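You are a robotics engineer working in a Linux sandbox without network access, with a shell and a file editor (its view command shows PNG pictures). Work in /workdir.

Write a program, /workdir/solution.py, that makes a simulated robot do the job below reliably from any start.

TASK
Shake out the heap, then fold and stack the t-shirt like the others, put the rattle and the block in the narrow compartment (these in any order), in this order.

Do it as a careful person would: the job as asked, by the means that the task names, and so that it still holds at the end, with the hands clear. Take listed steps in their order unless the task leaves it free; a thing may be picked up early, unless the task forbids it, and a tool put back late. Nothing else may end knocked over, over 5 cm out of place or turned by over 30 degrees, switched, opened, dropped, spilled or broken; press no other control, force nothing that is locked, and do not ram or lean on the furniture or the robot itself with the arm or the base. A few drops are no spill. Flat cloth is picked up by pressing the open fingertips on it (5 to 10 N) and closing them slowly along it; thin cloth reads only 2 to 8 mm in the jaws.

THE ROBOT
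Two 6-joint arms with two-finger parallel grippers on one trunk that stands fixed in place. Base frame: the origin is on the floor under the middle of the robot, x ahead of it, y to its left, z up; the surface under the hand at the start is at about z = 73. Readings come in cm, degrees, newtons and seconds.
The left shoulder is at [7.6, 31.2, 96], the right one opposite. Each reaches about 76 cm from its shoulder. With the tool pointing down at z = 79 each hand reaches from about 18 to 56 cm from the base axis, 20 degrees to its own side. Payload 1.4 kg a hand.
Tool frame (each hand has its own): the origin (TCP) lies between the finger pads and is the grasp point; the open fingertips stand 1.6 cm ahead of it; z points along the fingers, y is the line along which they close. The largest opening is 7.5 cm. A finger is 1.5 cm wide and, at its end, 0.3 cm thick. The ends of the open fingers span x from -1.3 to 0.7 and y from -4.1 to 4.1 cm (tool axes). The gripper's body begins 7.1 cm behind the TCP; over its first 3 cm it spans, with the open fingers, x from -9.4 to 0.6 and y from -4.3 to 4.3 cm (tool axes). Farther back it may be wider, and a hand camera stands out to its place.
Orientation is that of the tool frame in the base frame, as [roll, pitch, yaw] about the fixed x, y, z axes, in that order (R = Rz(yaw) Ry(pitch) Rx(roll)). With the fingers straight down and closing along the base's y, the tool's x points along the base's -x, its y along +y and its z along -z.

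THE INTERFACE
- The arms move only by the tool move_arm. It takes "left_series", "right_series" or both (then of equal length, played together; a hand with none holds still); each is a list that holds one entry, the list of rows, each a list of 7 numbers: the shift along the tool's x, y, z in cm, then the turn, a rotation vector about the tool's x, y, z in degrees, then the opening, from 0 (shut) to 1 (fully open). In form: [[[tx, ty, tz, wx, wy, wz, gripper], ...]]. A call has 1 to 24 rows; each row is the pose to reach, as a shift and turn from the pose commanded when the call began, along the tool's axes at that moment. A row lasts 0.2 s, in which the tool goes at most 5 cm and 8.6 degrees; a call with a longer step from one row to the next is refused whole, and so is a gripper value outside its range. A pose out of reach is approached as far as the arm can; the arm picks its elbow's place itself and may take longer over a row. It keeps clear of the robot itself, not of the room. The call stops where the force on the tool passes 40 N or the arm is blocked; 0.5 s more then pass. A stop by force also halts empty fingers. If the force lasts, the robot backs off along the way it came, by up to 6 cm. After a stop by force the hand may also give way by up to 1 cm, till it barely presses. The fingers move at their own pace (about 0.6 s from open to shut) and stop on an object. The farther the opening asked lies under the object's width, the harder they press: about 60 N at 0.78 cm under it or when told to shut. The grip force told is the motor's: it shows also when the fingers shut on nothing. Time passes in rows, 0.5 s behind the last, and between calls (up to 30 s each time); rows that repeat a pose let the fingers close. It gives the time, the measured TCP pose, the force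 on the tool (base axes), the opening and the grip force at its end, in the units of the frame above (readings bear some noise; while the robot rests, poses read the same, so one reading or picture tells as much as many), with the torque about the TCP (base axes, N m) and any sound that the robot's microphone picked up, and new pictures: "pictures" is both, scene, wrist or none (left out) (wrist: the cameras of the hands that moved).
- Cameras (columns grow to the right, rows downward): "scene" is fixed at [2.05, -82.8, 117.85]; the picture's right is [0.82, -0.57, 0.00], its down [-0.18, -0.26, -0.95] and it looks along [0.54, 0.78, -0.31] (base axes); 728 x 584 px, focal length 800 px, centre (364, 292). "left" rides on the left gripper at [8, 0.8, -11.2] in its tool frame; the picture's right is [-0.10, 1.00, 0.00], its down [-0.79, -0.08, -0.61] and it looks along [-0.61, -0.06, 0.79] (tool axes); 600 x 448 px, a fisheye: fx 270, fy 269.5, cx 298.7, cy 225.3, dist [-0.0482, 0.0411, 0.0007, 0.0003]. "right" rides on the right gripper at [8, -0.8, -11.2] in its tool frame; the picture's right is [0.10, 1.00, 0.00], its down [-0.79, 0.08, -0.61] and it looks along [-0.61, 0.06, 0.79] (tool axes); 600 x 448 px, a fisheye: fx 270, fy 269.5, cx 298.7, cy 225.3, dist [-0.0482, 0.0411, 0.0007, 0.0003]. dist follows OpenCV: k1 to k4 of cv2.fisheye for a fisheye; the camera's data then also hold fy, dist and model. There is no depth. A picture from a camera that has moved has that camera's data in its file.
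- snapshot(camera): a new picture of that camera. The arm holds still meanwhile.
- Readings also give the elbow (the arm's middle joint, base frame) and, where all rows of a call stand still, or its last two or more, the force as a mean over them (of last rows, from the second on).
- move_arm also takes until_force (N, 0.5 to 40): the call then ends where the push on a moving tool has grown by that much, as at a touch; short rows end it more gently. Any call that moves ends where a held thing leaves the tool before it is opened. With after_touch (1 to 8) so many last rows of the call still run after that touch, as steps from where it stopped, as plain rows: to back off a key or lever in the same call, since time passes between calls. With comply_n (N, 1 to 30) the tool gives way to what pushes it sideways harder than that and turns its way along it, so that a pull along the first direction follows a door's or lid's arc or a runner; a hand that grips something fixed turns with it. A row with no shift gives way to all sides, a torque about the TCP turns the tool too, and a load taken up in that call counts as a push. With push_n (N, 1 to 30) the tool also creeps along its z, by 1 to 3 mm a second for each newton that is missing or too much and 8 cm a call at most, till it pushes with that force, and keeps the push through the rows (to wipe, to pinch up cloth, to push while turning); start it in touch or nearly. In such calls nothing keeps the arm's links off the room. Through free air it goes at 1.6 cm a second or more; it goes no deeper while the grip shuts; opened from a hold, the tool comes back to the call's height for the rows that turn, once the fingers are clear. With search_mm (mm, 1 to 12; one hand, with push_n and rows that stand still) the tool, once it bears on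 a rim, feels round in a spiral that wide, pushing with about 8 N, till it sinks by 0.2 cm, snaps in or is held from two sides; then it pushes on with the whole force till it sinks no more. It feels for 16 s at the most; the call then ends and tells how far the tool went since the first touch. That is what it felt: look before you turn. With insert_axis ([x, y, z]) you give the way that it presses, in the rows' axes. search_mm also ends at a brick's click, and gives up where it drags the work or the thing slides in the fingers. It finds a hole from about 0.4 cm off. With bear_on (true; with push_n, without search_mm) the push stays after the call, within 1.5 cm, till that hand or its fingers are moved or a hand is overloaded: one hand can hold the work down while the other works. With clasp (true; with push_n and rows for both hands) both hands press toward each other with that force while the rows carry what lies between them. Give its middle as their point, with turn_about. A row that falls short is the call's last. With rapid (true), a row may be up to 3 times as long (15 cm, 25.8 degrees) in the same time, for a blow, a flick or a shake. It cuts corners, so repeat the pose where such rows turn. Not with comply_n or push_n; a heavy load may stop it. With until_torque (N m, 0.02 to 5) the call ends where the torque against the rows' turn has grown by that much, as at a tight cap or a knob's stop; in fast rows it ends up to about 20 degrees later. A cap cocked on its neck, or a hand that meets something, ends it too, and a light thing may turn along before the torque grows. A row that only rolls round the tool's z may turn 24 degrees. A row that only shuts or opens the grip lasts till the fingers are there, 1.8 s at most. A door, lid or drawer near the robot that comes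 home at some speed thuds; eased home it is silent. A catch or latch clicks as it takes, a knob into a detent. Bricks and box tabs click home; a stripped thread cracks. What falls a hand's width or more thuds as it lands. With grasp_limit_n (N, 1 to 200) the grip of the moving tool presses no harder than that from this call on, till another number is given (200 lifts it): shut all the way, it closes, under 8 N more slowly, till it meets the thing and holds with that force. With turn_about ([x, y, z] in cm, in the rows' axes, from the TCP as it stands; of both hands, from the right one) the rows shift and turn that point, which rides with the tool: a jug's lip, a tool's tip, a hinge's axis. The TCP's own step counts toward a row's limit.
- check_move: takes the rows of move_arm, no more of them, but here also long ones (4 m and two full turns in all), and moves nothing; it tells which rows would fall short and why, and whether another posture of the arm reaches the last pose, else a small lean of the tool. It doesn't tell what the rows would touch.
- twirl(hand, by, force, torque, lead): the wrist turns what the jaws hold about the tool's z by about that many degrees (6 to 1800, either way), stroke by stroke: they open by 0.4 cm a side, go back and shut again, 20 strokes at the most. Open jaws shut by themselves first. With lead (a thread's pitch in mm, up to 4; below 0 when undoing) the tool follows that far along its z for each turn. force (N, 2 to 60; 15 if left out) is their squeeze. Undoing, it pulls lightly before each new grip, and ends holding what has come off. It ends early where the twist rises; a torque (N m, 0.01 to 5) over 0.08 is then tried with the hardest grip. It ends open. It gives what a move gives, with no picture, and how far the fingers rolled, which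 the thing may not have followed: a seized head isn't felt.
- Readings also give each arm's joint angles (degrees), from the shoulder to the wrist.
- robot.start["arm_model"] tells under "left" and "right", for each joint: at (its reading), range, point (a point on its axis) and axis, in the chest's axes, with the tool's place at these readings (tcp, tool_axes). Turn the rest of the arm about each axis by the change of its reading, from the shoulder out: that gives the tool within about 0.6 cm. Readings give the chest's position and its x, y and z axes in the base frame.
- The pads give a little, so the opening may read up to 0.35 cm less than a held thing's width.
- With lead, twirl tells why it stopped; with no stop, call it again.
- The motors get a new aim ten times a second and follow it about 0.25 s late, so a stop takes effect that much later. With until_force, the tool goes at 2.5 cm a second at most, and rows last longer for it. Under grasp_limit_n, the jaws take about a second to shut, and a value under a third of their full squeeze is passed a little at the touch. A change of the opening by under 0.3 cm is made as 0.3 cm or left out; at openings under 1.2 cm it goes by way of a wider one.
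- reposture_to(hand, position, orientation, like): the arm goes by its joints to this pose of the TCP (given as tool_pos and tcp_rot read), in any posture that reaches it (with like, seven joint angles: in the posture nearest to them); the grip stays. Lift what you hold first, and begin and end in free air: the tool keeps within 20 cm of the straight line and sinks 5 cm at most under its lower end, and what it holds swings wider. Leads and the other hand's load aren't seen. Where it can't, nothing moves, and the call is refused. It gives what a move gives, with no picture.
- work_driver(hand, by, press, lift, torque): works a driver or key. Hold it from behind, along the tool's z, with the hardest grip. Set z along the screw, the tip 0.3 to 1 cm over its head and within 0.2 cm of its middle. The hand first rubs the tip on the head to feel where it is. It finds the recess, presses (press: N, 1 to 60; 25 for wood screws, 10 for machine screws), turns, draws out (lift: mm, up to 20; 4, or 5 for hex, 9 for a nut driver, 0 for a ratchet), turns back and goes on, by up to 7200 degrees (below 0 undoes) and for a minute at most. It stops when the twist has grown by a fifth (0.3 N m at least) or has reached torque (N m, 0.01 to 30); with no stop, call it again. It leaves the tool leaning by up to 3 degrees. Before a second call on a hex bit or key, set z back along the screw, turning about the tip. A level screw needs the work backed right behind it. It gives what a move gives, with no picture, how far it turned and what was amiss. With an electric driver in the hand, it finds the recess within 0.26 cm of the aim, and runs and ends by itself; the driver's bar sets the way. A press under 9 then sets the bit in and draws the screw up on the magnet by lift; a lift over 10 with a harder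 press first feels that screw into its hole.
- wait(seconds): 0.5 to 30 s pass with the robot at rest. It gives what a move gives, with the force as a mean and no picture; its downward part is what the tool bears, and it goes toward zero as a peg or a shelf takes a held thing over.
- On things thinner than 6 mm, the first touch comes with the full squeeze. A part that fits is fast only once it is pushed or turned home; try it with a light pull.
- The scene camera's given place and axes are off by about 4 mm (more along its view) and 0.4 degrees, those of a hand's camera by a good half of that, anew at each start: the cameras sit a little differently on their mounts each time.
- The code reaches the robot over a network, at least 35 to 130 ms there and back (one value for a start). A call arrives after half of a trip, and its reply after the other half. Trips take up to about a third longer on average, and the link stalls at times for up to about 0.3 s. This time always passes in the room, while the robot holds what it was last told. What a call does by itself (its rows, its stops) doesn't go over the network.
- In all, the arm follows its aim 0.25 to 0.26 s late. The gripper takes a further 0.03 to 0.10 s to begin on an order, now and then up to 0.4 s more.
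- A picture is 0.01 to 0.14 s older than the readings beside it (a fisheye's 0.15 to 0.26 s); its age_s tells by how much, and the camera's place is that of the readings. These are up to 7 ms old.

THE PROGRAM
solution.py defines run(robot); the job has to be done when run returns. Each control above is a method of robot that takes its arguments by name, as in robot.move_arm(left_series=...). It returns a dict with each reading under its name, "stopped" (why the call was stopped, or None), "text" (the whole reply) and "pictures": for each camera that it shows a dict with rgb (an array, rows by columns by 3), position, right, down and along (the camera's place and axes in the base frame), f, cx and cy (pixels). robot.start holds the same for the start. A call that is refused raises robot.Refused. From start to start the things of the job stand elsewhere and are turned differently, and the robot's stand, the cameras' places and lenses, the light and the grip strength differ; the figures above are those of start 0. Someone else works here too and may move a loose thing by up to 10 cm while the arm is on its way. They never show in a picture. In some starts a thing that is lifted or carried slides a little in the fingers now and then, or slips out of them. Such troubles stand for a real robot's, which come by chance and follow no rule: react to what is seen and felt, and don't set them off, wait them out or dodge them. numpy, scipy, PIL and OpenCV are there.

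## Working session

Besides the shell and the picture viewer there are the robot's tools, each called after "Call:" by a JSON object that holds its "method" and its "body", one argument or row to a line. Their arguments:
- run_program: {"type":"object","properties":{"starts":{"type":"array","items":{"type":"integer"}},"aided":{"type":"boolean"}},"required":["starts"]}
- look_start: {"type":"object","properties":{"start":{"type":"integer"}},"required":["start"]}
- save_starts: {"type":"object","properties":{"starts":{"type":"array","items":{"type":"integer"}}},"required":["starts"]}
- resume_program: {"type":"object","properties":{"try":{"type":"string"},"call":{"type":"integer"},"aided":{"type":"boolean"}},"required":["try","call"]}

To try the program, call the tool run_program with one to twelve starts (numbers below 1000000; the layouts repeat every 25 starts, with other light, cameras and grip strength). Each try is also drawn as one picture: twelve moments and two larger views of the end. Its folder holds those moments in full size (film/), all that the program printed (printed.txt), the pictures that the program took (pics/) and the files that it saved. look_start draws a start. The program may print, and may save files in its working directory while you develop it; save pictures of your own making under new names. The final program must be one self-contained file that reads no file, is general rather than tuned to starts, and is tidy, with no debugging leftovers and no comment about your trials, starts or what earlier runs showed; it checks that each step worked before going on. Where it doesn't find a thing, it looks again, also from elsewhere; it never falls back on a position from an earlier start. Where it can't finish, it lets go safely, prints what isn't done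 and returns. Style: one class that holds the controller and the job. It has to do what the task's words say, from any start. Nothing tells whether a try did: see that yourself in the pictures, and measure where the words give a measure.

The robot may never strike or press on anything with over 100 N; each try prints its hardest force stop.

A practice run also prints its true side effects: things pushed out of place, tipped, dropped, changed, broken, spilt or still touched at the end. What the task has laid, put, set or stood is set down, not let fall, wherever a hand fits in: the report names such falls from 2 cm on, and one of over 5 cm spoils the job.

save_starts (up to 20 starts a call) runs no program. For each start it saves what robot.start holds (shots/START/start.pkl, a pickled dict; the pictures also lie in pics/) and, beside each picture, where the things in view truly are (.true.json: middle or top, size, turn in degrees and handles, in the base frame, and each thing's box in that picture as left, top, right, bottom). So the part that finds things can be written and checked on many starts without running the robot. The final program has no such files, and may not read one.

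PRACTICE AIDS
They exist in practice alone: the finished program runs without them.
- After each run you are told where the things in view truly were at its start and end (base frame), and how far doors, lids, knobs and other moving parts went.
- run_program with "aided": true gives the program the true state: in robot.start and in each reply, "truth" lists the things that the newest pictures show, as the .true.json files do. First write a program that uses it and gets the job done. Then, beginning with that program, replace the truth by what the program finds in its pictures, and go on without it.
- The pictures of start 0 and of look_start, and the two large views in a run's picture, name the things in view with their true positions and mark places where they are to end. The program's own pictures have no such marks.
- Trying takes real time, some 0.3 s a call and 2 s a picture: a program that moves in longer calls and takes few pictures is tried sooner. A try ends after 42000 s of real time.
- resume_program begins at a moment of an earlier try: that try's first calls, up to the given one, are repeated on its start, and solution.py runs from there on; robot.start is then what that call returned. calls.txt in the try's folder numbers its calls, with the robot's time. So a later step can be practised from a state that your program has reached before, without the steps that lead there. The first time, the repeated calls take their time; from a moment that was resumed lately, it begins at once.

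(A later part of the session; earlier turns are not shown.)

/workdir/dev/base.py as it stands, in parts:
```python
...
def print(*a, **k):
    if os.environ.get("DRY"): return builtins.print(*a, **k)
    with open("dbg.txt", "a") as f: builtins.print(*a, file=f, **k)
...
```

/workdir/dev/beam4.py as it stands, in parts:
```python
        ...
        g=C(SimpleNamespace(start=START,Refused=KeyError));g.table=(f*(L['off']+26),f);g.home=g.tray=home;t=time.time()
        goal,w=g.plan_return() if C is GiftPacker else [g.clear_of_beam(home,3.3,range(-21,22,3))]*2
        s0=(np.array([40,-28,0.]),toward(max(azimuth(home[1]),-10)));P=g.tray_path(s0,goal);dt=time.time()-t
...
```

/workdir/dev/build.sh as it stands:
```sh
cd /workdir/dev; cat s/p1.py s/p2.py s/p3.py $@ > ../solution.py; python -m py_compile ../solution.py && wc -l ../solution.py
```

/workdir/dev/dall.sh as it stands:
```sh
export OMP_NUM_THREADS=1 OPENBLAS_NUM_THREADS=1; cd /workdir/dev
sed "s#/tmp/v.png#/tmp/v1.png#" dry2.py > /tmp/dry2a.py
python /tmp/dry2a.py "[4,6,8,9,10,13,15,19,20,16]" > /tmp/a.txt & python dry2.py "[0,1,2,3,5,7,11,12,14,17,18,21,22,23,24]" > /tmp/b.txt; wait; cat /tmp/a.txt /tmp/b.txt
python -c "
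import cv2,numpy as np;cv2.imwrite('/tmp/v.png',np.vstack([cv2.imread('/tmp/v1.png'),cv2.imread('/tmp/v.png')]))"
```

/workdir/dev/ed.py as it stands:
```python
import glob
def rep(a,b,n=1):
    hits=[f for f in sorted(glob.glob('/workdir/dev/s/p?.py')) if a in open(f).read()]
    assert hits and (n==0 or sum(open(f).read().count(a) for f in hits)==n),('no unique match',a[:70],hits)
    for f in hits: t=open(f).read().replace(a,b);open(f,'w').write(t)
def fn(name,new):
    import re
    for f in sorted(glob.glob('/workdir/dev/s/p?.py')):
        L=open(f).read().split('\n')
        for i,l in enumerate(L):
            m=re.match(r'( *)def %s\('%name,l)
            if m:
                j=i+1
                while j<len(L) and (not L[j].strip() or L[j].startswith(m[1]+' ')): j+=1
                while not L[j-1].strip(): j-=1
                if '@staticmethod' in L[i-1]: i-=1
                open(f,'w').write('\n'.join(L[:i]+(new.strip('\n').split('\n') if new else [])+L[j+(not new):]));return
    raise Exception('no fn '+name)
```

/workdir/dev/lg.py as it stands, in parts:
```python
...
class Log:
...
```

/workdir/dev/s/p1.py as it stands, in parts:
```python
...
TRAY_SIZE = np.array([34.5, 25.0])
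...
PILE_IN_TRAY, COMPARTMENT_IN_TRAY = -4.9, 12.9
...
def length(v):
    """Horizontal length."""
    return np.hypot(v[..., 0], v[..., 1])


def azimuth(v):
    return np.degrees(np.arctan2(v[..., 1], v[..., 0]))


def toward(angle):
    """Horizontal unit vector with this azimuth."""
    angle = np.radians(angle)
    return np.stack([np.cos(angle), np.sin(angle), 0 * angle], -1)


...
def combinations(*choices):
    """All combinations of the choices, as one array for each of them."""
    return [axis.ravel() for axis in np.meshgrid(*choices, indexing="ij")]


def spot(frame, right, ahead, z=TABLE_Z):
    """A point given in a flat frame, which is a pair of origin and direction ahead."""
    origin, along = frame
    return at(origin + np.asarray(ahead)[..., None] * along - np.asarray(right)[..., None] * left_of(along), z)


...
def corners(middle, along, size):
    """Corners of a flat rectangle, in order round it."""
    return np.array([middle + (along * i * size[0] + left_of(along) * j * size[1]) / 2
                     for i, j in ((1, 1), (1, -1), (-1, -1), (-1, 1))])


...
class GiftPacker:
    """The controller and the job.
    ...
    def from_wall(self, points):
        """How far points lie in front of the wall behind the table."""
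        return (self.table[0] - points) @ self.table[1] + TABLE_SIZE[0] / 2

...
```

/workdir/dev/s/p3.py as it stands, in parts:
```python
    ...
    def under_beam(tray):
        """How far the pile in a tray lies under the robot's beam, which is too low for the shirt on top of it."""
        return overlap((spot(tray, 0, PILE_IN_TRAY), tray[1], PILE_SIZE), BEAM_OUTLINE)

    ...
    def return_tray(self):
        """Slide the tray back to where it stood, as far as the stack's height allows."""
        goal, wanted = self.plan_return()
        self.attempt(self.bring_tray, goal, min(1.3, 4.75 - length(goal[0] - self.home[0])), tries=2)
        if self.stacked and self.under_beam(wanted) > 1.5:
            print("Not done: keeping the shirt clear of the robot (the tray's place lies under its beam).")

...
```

```bash
cd /workdir/dev; export OMP_NUM_THREADS=1; python beam4.py; ls /workdir /workdir/*/038_start434 | head -40; for s in 431 456 481 434 484; do echo == $s; tail -n 6 /workdir/*/038_start$s/printed.txt; done
```

```text
2 -5.9 shift 0.0 pile 0.0 turn   0 depth -5.9/-5.9 path -5.9 0.01s | shift 0.0 pile 0.0 turn   0 depth -5.9/-5.9 path -5.9 0.06s [0. 0.] 0
4 4.5 shift 1.9 pile 3.2 turn  21 depth -0.5/-0.5 path 2.4 0.01s | shift 2.6 pile 3.9 turn  18 depth -0.8/-0.8 path 1.4 0.08s [0. 0.] 0
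6 8.7 shift 3.3 pile 3.3 turn  -3 depth 5.2/5.2 path 5.2 0.01s | shift 4.4 pile 4.4 turn -24 depth 3.2/1.8 path 3.2 0.08s [-0.2  1.4] -3
8 1.1 shift 1.9 pile 1.9 turn   0 depth -0.8/-0.8 path 0.4 0.01s | shift 2.0 pile 2.0 turn   0 depth -0.9/-0.9 path -0.3 0.08s [0. 0.] 0
9 11.1 shift 2.4 pile 3.3 turn -21 depth 6.6/6.6 path 6.6 0.01s | shift 4.4 pile 6.4 turn -27 depth 2.6/0.5 path 2.6 0.06s [-1.6 -0.5] -5
10 -2.8 shift 0.0 pile 0.0 turn   0 depth -2.8/-2.8 path 0.1 0.01s | shift 0.0 pile 0.0 turn   0 depth -2.8/-2.8 path -0.7 0.08s [0. 0.] 0
13 2.5 shift 2.8 pile 2.8 turn   0 depth -0.3/-0.3 path -0.2 0.01s | shift 3.3 pile 3.3 turn   0 depth -0.8/-0.8 path -0.6 0.06s [0. 0.] 0
15 -9.0 shift 0.0 pile 0.0 turn   0 depth -9.0/-9.0 path 3.6 0.01s | shift 0.0 pile 0.0 turn   0 depth -9.0/-9.0 path 0.5 0.10s [0. 0.] 0
19 -8.6 shift 0.0 pile 0.0 turn   0 depth -8.6/-8.6 path 4.1 0.01s | shift 0.0 pile 0.0 turn   0 depth -8.6/-8.6 path 1.1 0.10s [0. 0.] 0
20 2.3 shift 2.8 pile 2.8 turn   0 depth -0.5/-0.5 path 1.1 0.01s | shift 2.9 pile 2.9 turn  -3 depth -0.8/-0.8 path -0.1 0.08s [0. 0.] 0
21 -8.0 shift 0.0 pile 0.0 turn   0 depth -8.0/-8.0 path -6.8 0.01s | shift 0.0 pile 0.0 turn   0 depth -8.0/-8.0 path -6.7 0.06s [0. 0.] 0
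24 -8.0 shift 0.0 pile 0.0 turn   0 depth -8.0/-8.0 path -7.8 0.01s | shift 0.0 pile 0.0 turn   0 depth -8.0/-8.0 path -7.8 0.04s [0. 0.] 0
/workdir:
__pycache__
dev
pics
runs
shots
solution.py
start0

/workdir/runs/038_start434:
calls.txt
film
film.png
log2.pkl
pics
printed.txt
solution.py
== 431
== 456
Not done: keeping the shirt clear of the robot (the tray's place lies under its beam).
== 481
Trouble in bring tray: the tray did not get to its place.
== 434
== 484
Trouble in bring tray: the tray did not get to its place.
```

```bash
cd /workdir/dev; export OMP_NUM_THREADS=1; cat lg.py | head -60; python - <<'E'
from lg import *
for s in (429,431,434,440,456,481,484):
    L=Log('038',str(s));last={}
    for e in L.E:
        if e['kind']=='move' and e['r'].get('truth'):
            for t in e['r']['truth']: last[t.get('name')]=(e['n'],t)
    print(s)
    for k,(n,t) in last.items():
        if 'shirt' in k: print('  ',n,{a:b for a,b in t.items() if a not in('box',)})
E
```

```text
import sys,pickle,glob,os
exec(compile(''.join(open(f'/workdir/dev/s/p{i}.py').read() for i in (1,2,3)),'sol','exec'))
np.set_printoptions(precision=1,suppress=True,linewidth=220,legacy='1.25')
def starts(run,arg='all'): return [p.split('start')[1] for p in sorted([os.path.dirname(p) for p in glob.glob(f'/workdir/runs/{run}_start*/log2.pkl')],key=lambda p:int(p.split('start')[1].split('_')[0])%25)] if arg=='all' else arg.split(',')
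class Log:
    def __init__(s,run,start):
        s.E=[];f=open(f'/workdir/runs/{run}_start{start}/log2.pkl','rb');s.name=start
        try:
            while 1: s.E.append(pickle.load(f))
        except Exception: pass
        for e in s.E:
            if e['kind']=='align' and 'fold' in e['stage']: e.update(kind='axis',out=(e['out'],38.8))
        s.M={e['n']:e for e in s.E if e['kind']=='move'};s.g=GiftPacker(SimpleNamespace(start=s.E[0]['r'],Refused=KeyError))
    def at(s,n):
        e=s.M[n];g=s.g;g.__dict__.update({k:(dict(v) if isinstance(v,dict) else v) for k,v in e['state'].items()});g.reading=e['r'];g.aim=dict(s.M.get(n+1,e)['aim']);return g
    def pic(s,n,c): p=s.M[n]['r']['pictures'][c];return dict(p,rgb=cv2.imdecode(p['rgb'],1))
    def hands(s,n): return [h for h in HANDS if h+'_series' in s.M[n]['kw']]
    def view(s,n,h=None): h=h or s.hands(n)[0];return s.at(n).interpret(h,s.pic(n,h))
    def find(s,*words): return [n for n,e in s.M.items() if all(any(x in e['stage'] for x in w.split('|')) for w in words)]
    def truth(s,n,name):
        for k in list(range(n,0,-1))+list(range(n,len(s.M))):
            T=[t for t in s.M[k]['r'].get('truth') or [] if name in t['name']]
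            if T: return max(T,key=lambda t:t.get('centre',[0,0,0])[2])
    def rec(s,kind): return [e for e in s.E if e['kind']==kind]
    def top(s,n,frame,z,half,W,h=None):
        h=h or s.hands(n)[0];g=s.at(n);p=s.pic(n,h);eye,ax=g.camera(SimpleNamespace(hand=h,joints=g.joints(h,True)));u=(np.arange(W)-W/2)*2*half/W
        im=cv2.remap(p['rgb'],to_pixels(p,(spot(frame,u[None],-u[:,None],z)-eye)@ax.T),None,cv2.INTER_CUBIC).astype(float)
        im=np.clip(im*150/max(30,np.median(im)),0,255).astype(np.uint8);cv2.putText(im,f'{s.name}:{n}{h[0]}',(2,14),0,.5,(255,0,0),1)
        return im,lambda X:tuple(int(W/2+k*v*W/2/half) for k,v in zip((1,-1),within(frame,X)))
def sheet(rows):
    n=max(map(len,rows));z=0*next(r[0] for r in rows if r);cv2.imwrite('/tmp/v.png',np.vstack([np.hstack(r+[z]*(n-len(r))) for r in rows])[...,::-1])
def grid(ims,c): sheet([ims[i:i+c] for i in range(0,len(ims),c)])
429
   192 {'name': 'green baby t-shirt', 'centre': [13.3, -57.6, 79.1], 'corners': [[9.0, -47.4, 79.3], [2.0, -61.5, 79.2], [18.4, -67.8, 77.9], [24.4, -52.2, 79.2]], 'top_z': 81.3, 'own_corners': [[20.2, -59.9, 78.7], [17.5, -63.3, 78.4], [18.8, -56.0, 80.3], [13.2, -54.3, 79.2]], 'lies_open': 0.27, 'neck': [22.1, -61.1, 77.9]}
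   192 {'name': 'folded baby t-shirt', 'centre': [14.8, -57.1, 74.6], 'size': [18.0, 19.9, 2.0], 'yaw': -112.0, 'tilt': 0, 'foot_top_z': [73.3, 75.8]}
431
   225 {'name': 'green baby t-shirt', 'centre': [15.3, -51.4, 78.9], 'corners': [[4.7, -44.8, 78.6], [7.6, -62.0, 77.1], [26.6, -56.9, 78.2], [21.5, -41.8, 79.8]], 'top_z': 81.0, 'own_corners': [[19.9, -57.7, 78.6], [14.8, -54.3, 79.1], [17.9, -56.2, 79.2], [16.9, -56.8, 78.2]], 'lies_open': 0.3, 'neck': [16.7, -61.6, 77.2]}
   225 {'name': 'folded baby t-shirt', 'centre': [16.2, -50.8, 74.6], 'size': [18.0, 19.9, 2.0], 'yaw': -169.0, 'tilt': 0, 'foot_top_z': [73.3, 75.8]}
434
   247 {'name': 'green baby t-shirt', 'centre': [25.4, -32.2, 79.0], 'corners': [[15.8, -25.4, 78.3], [17.9, -43.3, 78.2], [36.8, -37.1, 77.8], [30.4, -21.9, 79.0]], 'top_z': 81.5, 'own_corners': [[27.9, -37.0, 78.4], [22.1, -39.0, 78.8], [28.3, -38.6, 78.8], [25.3, -38.3, 78.9]], 'lies_open': 0.3, 'neck': [29.0, -41.9, 77.9]}
   247 {'name': 'folded baby t-shirt', 'centre': [24.6, -33.2, 74.6], 'size': [18.0, 19.9, 2.0], 'yaw': -165.0, 'tilt': 0, 'foot_top_z': [73.3, 75.8]}
440
   216 {'name': 'green baby t-shirt', 'centre': [5.6, -64.1, 79.2], 'corners': [[0.4, -54.9, 79.4], [-4.7, -68.6, 78.3], [9.4, -75.7, 77.8], [16.7, -59.0, 78.3]], 'top_z': 82.0, 'own_corners': [[12.3, -62.8, 79.5], [10.6, -65.8, 79.1], [11.6, -66.7, 78.3], [3.8, -60.1, 78.8]], 'lies_open': 0.27, 'neck': [15.4, -64.9, 78.3]}
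   214 {'name': 'folded baby t-shirt', 'centre': [6.8, -64.6, 74.6], 'size': [18.0, 19.9, 2.0], 'yaw': -112.0, 'tilt': 0, 'foot_top_z': [73.3, 75.8]}
456
   239 {'name': 'green baby t-shirt', 'centre': [16.0, -50.8, 79.3], 'corners': [[7.6, -44.6, 80.6], [9.9, -62.5, 77.3], [26.9, -57.4, 76.3], [20.4, -42.2, 80.0]], 'top_z': 82.8, 'own_corners': [[18.9, -54.4, 78.2], [16.7, -52.8, 78.3], [21.1, -55.7, 79.4], [15.8, -58.6, 77.8]], 'lies_open': 0.28, 'neck': [17.9, -61.6, 76.7]}
   239 {'name': 'folded baby t-shirt', 'centre': [16.5, -50.8, 74.6], 'size': [18.0, 19.9, 2.0], 'yaw': -169.0, 'tilt': 0, 'foot_top_z': [73.3, 75.8]}
481
   285 {'name': 'green baby t-shirt', 'centre': [11.9, -56.5, 78.7], 'corners': [[8.2, -45.0, 79.9], [0.0, -61.8, 78.8], [15.8, -68.8, 78.9], [24.1, -50.9, 79.5]], 'top_z': 81.1, 'own_corners': [[18.3, -57.0, 79.1], [15.1, -66.3, 78.2], [15.0, -58.0, 79.1], [19.1, -58.8, 78.9]], 'lies_open': 0.32, 'neck': [20.3, -61.5, 77.3]}
   285 {'name': 'folded baby t-shirt', 'centre': [13.2, -54.4, 74.6], 'size': [18.0, 19.9, 2.0], 'yaw': -116.0, 'tilt': 0, 'foot_top_z': [73.3, 75.8]}
484
   313 {'name': 'green baby t-shirt', 'centre': [24.0, -31.2, 79.1], 'corners': [[16.2, -23.6, 79.2], [17.8, -44.3, 77.7], [35.2, -35.8, 77.9], [29.1, -21.1, 79.5]], 'top_z': 82.1, 'own_corners': [[23.7, -32.6, 78.4], [22.4, -33.7, 78.6], [27.3, -37.6, 77.8], [24.2, -34.5, 78.9]], 'lies_open': 0.3, 'neck': [27.6, -41.9, 78.8]}
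   313 {'name': 'folded baby t-shirt', 'centre': [24.2, -33.4, 74.6], 'size': [18.0, 19.9, 2.0], 'yaw': -166.0, 'tilt': 0, 'foot_top_z': [73.3, 75.8]}
```

```bash
cd /workdir/dev; export OMP_NUM_THREADS=1; cp -r s s038b; python - <<'E'
from ed import *
fn('clear_of_beam','''
    @staticmethod
    def displacement(tray, other):
        """How far apart two places of the tray are, by its middle or by the pile in it, whichever is more."""
        return np.maximum(*(length(spot(tray, 0, ahead) - spot(other, 0, ahead)) for ahead in (0, PILE_IN_TRAY)))

    def clear_of_beam(self, tray, leeway, swivel=0):
        """A place for the tray, within a leeway and a swivel of the given one, that keeps the pile off the beam."""
        share, angle, twist = combinations(np.linspace(0, 1, 25), range(0, 360, 10),
                                           np.linspace(-1, 1, 19) if swivel else [0])
        moved = tray[0] + leeway * share[:, None] * toward(angle), toward(azimuth(tray[1]) + swivel * twist)
        shift = self.displacement(moved, tray)
        cost = (2 * shift + 0.15 * swivel * np.abs(twist) + 2.5 * leeway * share ** 6 + 0.4 * swivel * twist ** 6
                + 15 * np.maximum(self.under_beam(moved) + 1, 0) ** 2
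                + 40 * np.maximum(1.2 - self.from_wall(corners(*moved, TRAY_SIZE)).min(0), 0))
        best = np.argmin(np.where(shift < leeway + 0.01, cost, np.inf))
        return moved[0][best], moved[1][best]
''')
rep("min(1.3, 4.75 - length(goal[0] - self.home[0]))","min(1.3, 4.75 - self.displacement(goal, self.home))")
E
python beam4.py | cut -d'|' -f2 | paste <(python beam4.py | cut -d' ' -f1,2) -
```

```text
2 -5.9	 shift 0.0 pile 0.0 turn   0 depth -5.9/-5.9 path -5.9 0.07s [0. 0.] 0
4 4.5	 shift 2.6 pile 3.9 turn  18 depth -0.8/-0.8 path 1.4 0.08s [0. 0.] 0
6 8.7	 shift 4.4 pile 4.4 turn -24 depth 3.2/1.8 path 3.2 0.09s [-0.1  1.4] -2
8 1.1	 shift 2.0 pile 2.0 turn   0 depth -0.9/-0.9 path -0.3 0.09s [0. 0.] 0
9 11.1	 shift 2.9 pile 4.4 turn -27 depth 4.7/2.6 path 4.7 0.07s [-1.3  0.4] -5
10 -2.8	 shift 0.0 pile 0.0 turn   0 depth -2.8/-2.8 path -0.7 0.08s [0. 0.] 0
13 2.5	 shift 3.3 pile 3.3 turn   0 depth -0.8/-0.8 path -0.6 0.07s [0. 0.] 0
15 -9.0	 shift 0.0 pile 0.0 turn   0 depth -9.0/-9.0 path 0.5 0.10s [0. 0.] 0
19 -8.6	 shift 0.0 pile 0.0 turn   0 depth -8.6/-8.6 path 1.1 0.10s [0. 0.] 0
20 2.3	 shift 2.9 pile 2.9 turn  -3 depth -0.8/-0.8 path -0.1 0.09s [0. 0.] 0
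21 -8.0	 shift 0.0 pile 0.0 turn   0 depth -8.0/-8.0 path -6.7 0.07s [0. 0.] 0
24 -8.0	 shift 0.0 pile 0.0 turn   0 depth -8.0/-8.0 path -7.8 0.04s [0. 0.] 0
```

```bash
cd /workdir/dev; cat dry2.py; time bash dall.sh 2>&1 | cut -c1-200
```

```text
"""dry2.py layouts [v]: the job on a kinematic stand-in with perfect sight"""
import sys,pickle,time,inspect,traceback
exec(compile(''.join(open(f'/workdir/dev/s/p{i}.py').read() for i in (1,2,3)),'sol','exec'))
def _tw():
    import sys
    f=sys._getframe()
    while f:
        if f.f_code.co_name=='take_toy': return 3.7 if f.f_locals['name']=='block' else 1.2
        f=f.f_back
    return .8
np.set_printoptions(precision=1,suppress=True,linewidth=200,legacy='1.25')
LAY=pickle.load(open('/workdir/dev/layouts.pkl','rb'));V=len(sys.argv)>2
def stage():
    f=sys._getframe();n=[]
    while f: 
        if f.f_code.co_filename=='sol': n.append(f.f_code.co_name)
        f=f.f_back
    return [x for x in n[::-1] if x not in ('run','send','drive','trace','<lambda>','<genexpr>','attempt','work','stack_shirt','spread','fill_compartment')]
class Fake:
    class Refused(Exception): pass
    def __init__(s,st):
        s.start=st;s.cur=dict(st);s.t=0;s.notes={};s.times={};s.rows=[]
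        s.p={h:(np.array(st[h+'_tool_pos']),turn('xyz',*st[h+'_tcp_rot'])) for h in HANDS}
    def note(s,k,v): k='.'.join(stage()[:1]+stage()[1:][-1:])+':'+k;s.notes[k]=min(s.notes.get(k,1e9),round(float(v),1))
    def move_arm(s,**kw):
        k=3 if kw.get('rapid') else 1;P0=dict(s.p);H=[h for h in HANDS if h+'_series' in kw];n=len(kw[H[0]+'_series'][0]);assert 0<n<=24
        for i in range(n):
            for h in H:
                r=np.array(kw[h+'_series'][0][i]);p0,R0=P0[h];p,R=p0+R0@r[:3],R0@about(r[3:6]);assert 0<=r[6]<=1
                assert np.linalg.norm(p-s.p[h][0])<=5*k and np.linalg.norm(rotation_vector(R@s.p[h][1].T))<=8.6*k,('step',np.linalg.norm(p-s.p[h][0]),np.linalg.norm(rotation_vector(R@s.p[h][1].T)))
                s.p[h]=(p,R);s.cur[h+'_tool_pos']=list(p);s.cur[h+'_tcp_rot']=list(Rotation.from_matrix(R).as_euler('xyz',degrees=True));s.cur[h+'_grip_width']=max(0 if 'shake_off' in stage() else _tw(),7.5*r[6])
            B={h:s.g.room(h,s.p[h][0]-s.p[h][1]@TCP,s.p[h][1][None]) for h in HANDS}
            s.rows.append((stage(),dict(s.p),{h:B[h][0][0] for h in HANDS}))
            for h in H:
                q=B[h][0][0];over=np.maximum(q-JOINT_HIGH,JOINT_LOW-q).max()
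                if -50<B[h][2][0]<-.8 and 'lower' not in stage() and 'jaws' not in stage(): s.note(h[0]+'gap',B[h][2][0])
                if over>3: s.note(h[0]+'lim',-over)
                if s.g.table is not None and s.g.from_wall(s.p[h][0])<1.5: s.note('wall',s.g.from_wall(s.p[h][0]))
            a=arms_gap(B['left'][1][0],B['right'][1][0])
            if a<2: s.note('arms',a)
        s.t+=.2*n+.6;s.times[stage()[0]]=s.times.get(stage()[0],0)+.2*n+.6;s.cur['stopped']=None;return dict(s.cur)
def poly(frame,P):
    X=spot(frame,*np.array(P,float).T);m=np.zeros(GRID.shape[:2],np.uint8);cv2.fillPoly(m,[((X-GRID[0,0])[:,1::-1]*CELLS_PER_CM).astype(np.int32)],1);return GRID[m>0].astype(float)
def sym(h): h=np.array(h,float);return np.r_[h,h[::-1]*[-1,1]]
HEAP=(np.array([(80,762),(100,742),(92,700),(100,655),(185,650),(235,610),(295,568),(308,598),(350,612),(388,648),(383,678),(342,688),(340,862),(290,865),(260,838),(195,822),(162,843)])-[240,720])/14*[1,-1]
class Dry(GiftPacker):
    def attempt(s,f,*a,tries=0): s.troubles=();return f(*a)
    def look(s,hands): s.send({h:[s.aim[h]] for h in hands});return [SimpleNamespace(cloth=0)]*len(hands)
    def calibrate(s,v): return dict(heap=s.heap0[0])
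    def see_table(s,*a): f=toward(s.L['yaw']);return f*(s.L['off']+26)+left_of(f)*(s.heap0[0]@left_of(f)-4),f
    def see_tray(s,v): return s.tray or (at(np.array(s.L['tray']['centre']),0),toward(s.L['tray']['yaw']+90))
    def see_pile(s,v): return spot(s.tray,0,PILE_IN_TRAY),s.tray[1]
    def note_toys(s,v): s.toys={**{n:(np.array(s.L[n]['centre']),toward(s.L[n]['yaw'])) for n in TOYS},**s.toys}
    def from_above(s,v,z,*m):
        s.n['sq']=n=s.n.get('sq',0)+1
        return [outside(GRID,*s.pile(),PILE_SIZE+(3 if n==1 else 0))<0]
    def see_toys(s,*a): return dict(s.toys)
    def plan_shirt(s): s.plan=super().plan_shirt();return s.plan
    def choose(s,o):
        r,c=super().choose(o)
        if stage()==['stack']: s.robot.notes['lay']='/'.join('%d:%d'%(np.degrees(np.arccos(np.clip(r[h]@o[h][1][np.argmin(o[h][2])].T@left_of(s.tray[1])@left_of(s.tray[1]),-1,1))),np.degrees(np.arccos(-r[h][2,2]))) for h in HANDS)
        if c>200 and 'slide_tray' not in stage() and stage()[-2:-1]!=['fold_edge'] and 'tuck' not in stage(): s.robot.note('cost',-c)
        return r,c
    def pinch(s,grips,*a,**k):
        out=super().pinch(grips,*a,**k);st=stage()
        off=[abs(wrap(azimuth(out[h][1][:,1])-grips[h][2],180)) for h in grips];tilt=max(abs(np.degrees(np.arcsin(s.pose(h)[1][2,1]))) for h in grips)
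        gap=arms_gap(s.balls('left'),s.balls('right'))
        if tilt>2: s.robot.note('TILT',-tilt)
        if st[-1] in ('fold','stack') or st[-2:] in (['fold','pinch'],['stack','pinch']): s.robot.notes[st[0][:6]]='%d/%d,g%.1f'%(*off,gap)
        return out
    def carry_toy(s,n,*a,**k): p=s.toys[n];super().carry_toy(n,*a,**k);s.moves.append((n,p,s.toys[n]))
    def slide_tray(s,g): s.trays.append(s.tray);s.paths+=s.tray_path(s.tray,g);super().slide_tray(g)
    def see_cloth(s,v,z,hands=HANDS):
        s.view_of(v,hands)
        st=stage();s.n[st[0]]=n=s.n.get(st[0],0)+1
        if 'pick_heap' in st: return poly((s.heap0[0]+(n-1)*9*unit(ROOT['left']-s.heap0[0]),s.heap0[1]),HEAP)
        if 'fold_sides' in st and n>1: return poly(s.plan,np.clip(sym([(13.5,0),(8.5,20),(8.5,36.5),(4.8,38.5)]),[-8.3 if n>3 else -13,-9],[8.3 if n>2 else 20,50]))
        if 'smooth' in st and n==2: return poly(s.plan,np.clip(SHIRT,[-15,-9],[16,50]))
        if 'see_bundle' in st: return poly(s.plan,sym([(8.7,-.5),(8.7,18.7)]))
        return poly(s.plan,SHIRT)
if __name__=='__main__':
  ims=[]
  for k in eval(sys.argv[1]):
    L=LAY[k];r=Fake(L['start']);g=r.g=Dry(r);g.L=L;g.n={};g.moves=[];g.trays=[];g.paths=[];c=np.array(L['green']['centre']);g.heap0=c,toward(azimuth(np.array(L['green']['neck'])-c)+23);t=time.time();err=''
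    try: g.work()
    except Exception as e: err='EXC '+repr(e)+' '+str([f'{f.name}:{f.lineno}' for f in traceback.extract_tb(e.__traceback__)][2:])
    print(k,'a %.0f'%(azimuth(g.plan[1])%360) if hasattr(g,'plan') else '','T %.0f+%.0f'%(r.t,time.time()-t),'toys',len(g.moves),' '.join(f'{a}={b}' for a,b in r.notes.items()),err,flush=True)
    if V: print({a:round(b) for a,b in r.times.items()})
    im=np.full((360,380,3),255,np.uint8);px=lambda X:np.int32(np.c_[(70-X[:,1])*2.3,(115-X[:,0])*2.3])
    def draw(X,c,w=1): cv2.polylines(im,[px(np.array(X))],True,c,w)
    draw(corners(*g.table,TABLE_SIZE),(0,0,0));draw(corners(*BEAM_OUTLINE),(90,90,90));draw(spot(g.heap0,*HEAP.T),(0,200,0))
    for h in HANDS: draw(ROOT[h]+67.5*toward(np.arange(0,360,5)),(200,200,200))
    if hasattr(g,'plan'): draw(spot(g.plan,*SHIRT.T),(0,120,0),2)
    for T in g.paths: draw(corners(*T,TRAY_SIZE),(200,230,255))
    for i,T in enumerate(g.trays+[g.tray]*(g.tray is not None)): draw(corners(*T,TRAY_SIZE),(0,120,220),1+(i==0))
    for n,a,b in g.moves:
        col=(255,0,0) if n=='rattle' else (0,0,255);draw(corners(*a,TOYS[n].size),col);draw(corners(*b,TOYS[n].size),col);draw([a[0],b[0]],col)
    cv2.putText(im,str(k),(5,55),0,.8,(0,0,0),2);ims.append(im[30:330])
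  ims+=[ims[0]*0]*(-len(ims)%5);cv2.imwrite('/tmp/v.png',np.vstack([np.hstack(ims[i:i+5]) for i in range(0,len(ims),5)]))
  if len(sys.argv)>3:
    for st,P,Q in r.rows:
        if sys.argv[3] in '.'.join(st): print('.'.join(st[1:]),*[f"{(P[h][0]-P[h][1]@TCP).round()} {Q[h].round()}" for h in HANDS],round(float(arms_gap(*[g.room(h,P[h][0]-P[h][1]@TCP,P[h][1][None])[1][0] for h in HANDS])),1))
4 a 225 T 386+22 toys 4 fold=5/10,g5.3 stack=20/30,g5.3 lay=12:51/5:20 
Not done: keeping the shirt clear of the robot (the tray's place lies under its beam).
6 a 220 T 423+24 toys 5 fold=5/10,g5.1 stack=0/10,g4.9 lay=5:47/0:18 
8 a 215 T 423+23 toys 4 fold=5/10,g4.7 stack=0/5,g5.4 lay=6:48/0:17 
Not done: keeping the shirt clear of the robot (the tray's place lies under its beam).
9 a 220 T 401+23 toys 5 fold=5/10,g5.4 stack=0/5,g5.5 lay=0:42/0:17 
10 a 225 T 420+23 toys 4 fold=5/10,g5.2 stack=5/10,g3.5 lay=6:47/0:6 
13 a 225 T 391+21 toys 4 fold=5/10,g5.1 stack=0/25,g5.1 lay=6:44/0:29 
15 a 225 T 399+22 toys 4 fold=5/10,g5.2 stack=5/15,g4.2 lay=6:47/0:13 
19 a 225 T 420+23 toys 4 fold=5/10,g5.2 stack=5/10,g4.7 lay=5:47/0:14 
20 a 215 T 419+22 toys 4 fold=5/10,g5.1 stack=0/5,g5.4 lay=6:48/0:17 
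16 a 180 T 387+22 toys 4 fold=0/0,g7.5 stack=0/0,g7.8 lay=6:40/15:34 
0 a 170 T 432+25 toys 6 fold=0/0,g7.1 stack=0/0,g8.0 lay=0:34/12:24 
1 a 170 T 422+24 toys 6 fold=0/0,g7.1 stack=0/0,g7.1 lay=3:38/0:30 
2 a 180 T 437+25 toys 6 fold=0/0,g7.5 stack=0/0,g7.8 lay=0:33/11:24 
3 a 180 T 426+23 toys 5 fold=0/0,g7.8 stack=0/0,g7.5 lay=0:33/11:24 
5 a 180 T 430+24 toys 6 fold=0/0,g7.5 stack=0/0,g7.8 lay=0:33/0:34 
7 a 180 T 434+24 toys 6 fold=0/0,g7.5 stack=0/0,g7.8 lay=0:34/0:34 
11 a 175 T 407+25 toys 6 fold=0/0,g7.7 stack=0/0,g7.7 lay=0:34/12:23 
12 a 175 T 412+24 toys 5 fold=0/0,g7.6 stack=0/0,g7.9 lay=0:34/12:23 
14 a 180 T 428+24 toys 6 fold=0/0,g7.8 stack=0/0,g7.5 lay=0:34/0:34 
17 a 170 T 411+23 toys 5 fold=0/0,g7.9 stack=0/0,g7.1 lay=0:34/0:30 
18 a 180 T 420+23 toys 4 fold=0/0,g7.7 stack=0/0,g7.5 lay=0:34/0:34 
21 a 180 T 428+23 toys 6 fold=0/0,g7.5 stack=0/0,g7.8 lay=0:33/0:33 
22 a 180 T 414+23 toys 5 fold=0/0,g7.5 stack=0/0,g7.8 lay=0:34/12:23 
23 a 170 T 408+21 toys 5 fold=4/0,g6.9 stack=0/0,g7.9 lay=0:34/0:34 
24 a 180 T 417+21 toys 4 fold=0/0,g7.5 stack=0/0,g7.8 lay=0:34/0:34 
real	5m50.248s
user	9m26.618s
sys	0m4.067s
```

```bash
cd /workdir/dev; cat > var.py <<'E'

def _variant(g, robot):
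    plain = GiftPacker.spread
    def spread(self, planned):
        first = self.heap is not None
        out = plain(self, planned)
        if first: raise RuntimeError("practice: second shake asked for")
        return out
    GiftPacker.spread = spread
E
bash build.sh wrap.py var.py
```

```text
1781 ../solution.py
```

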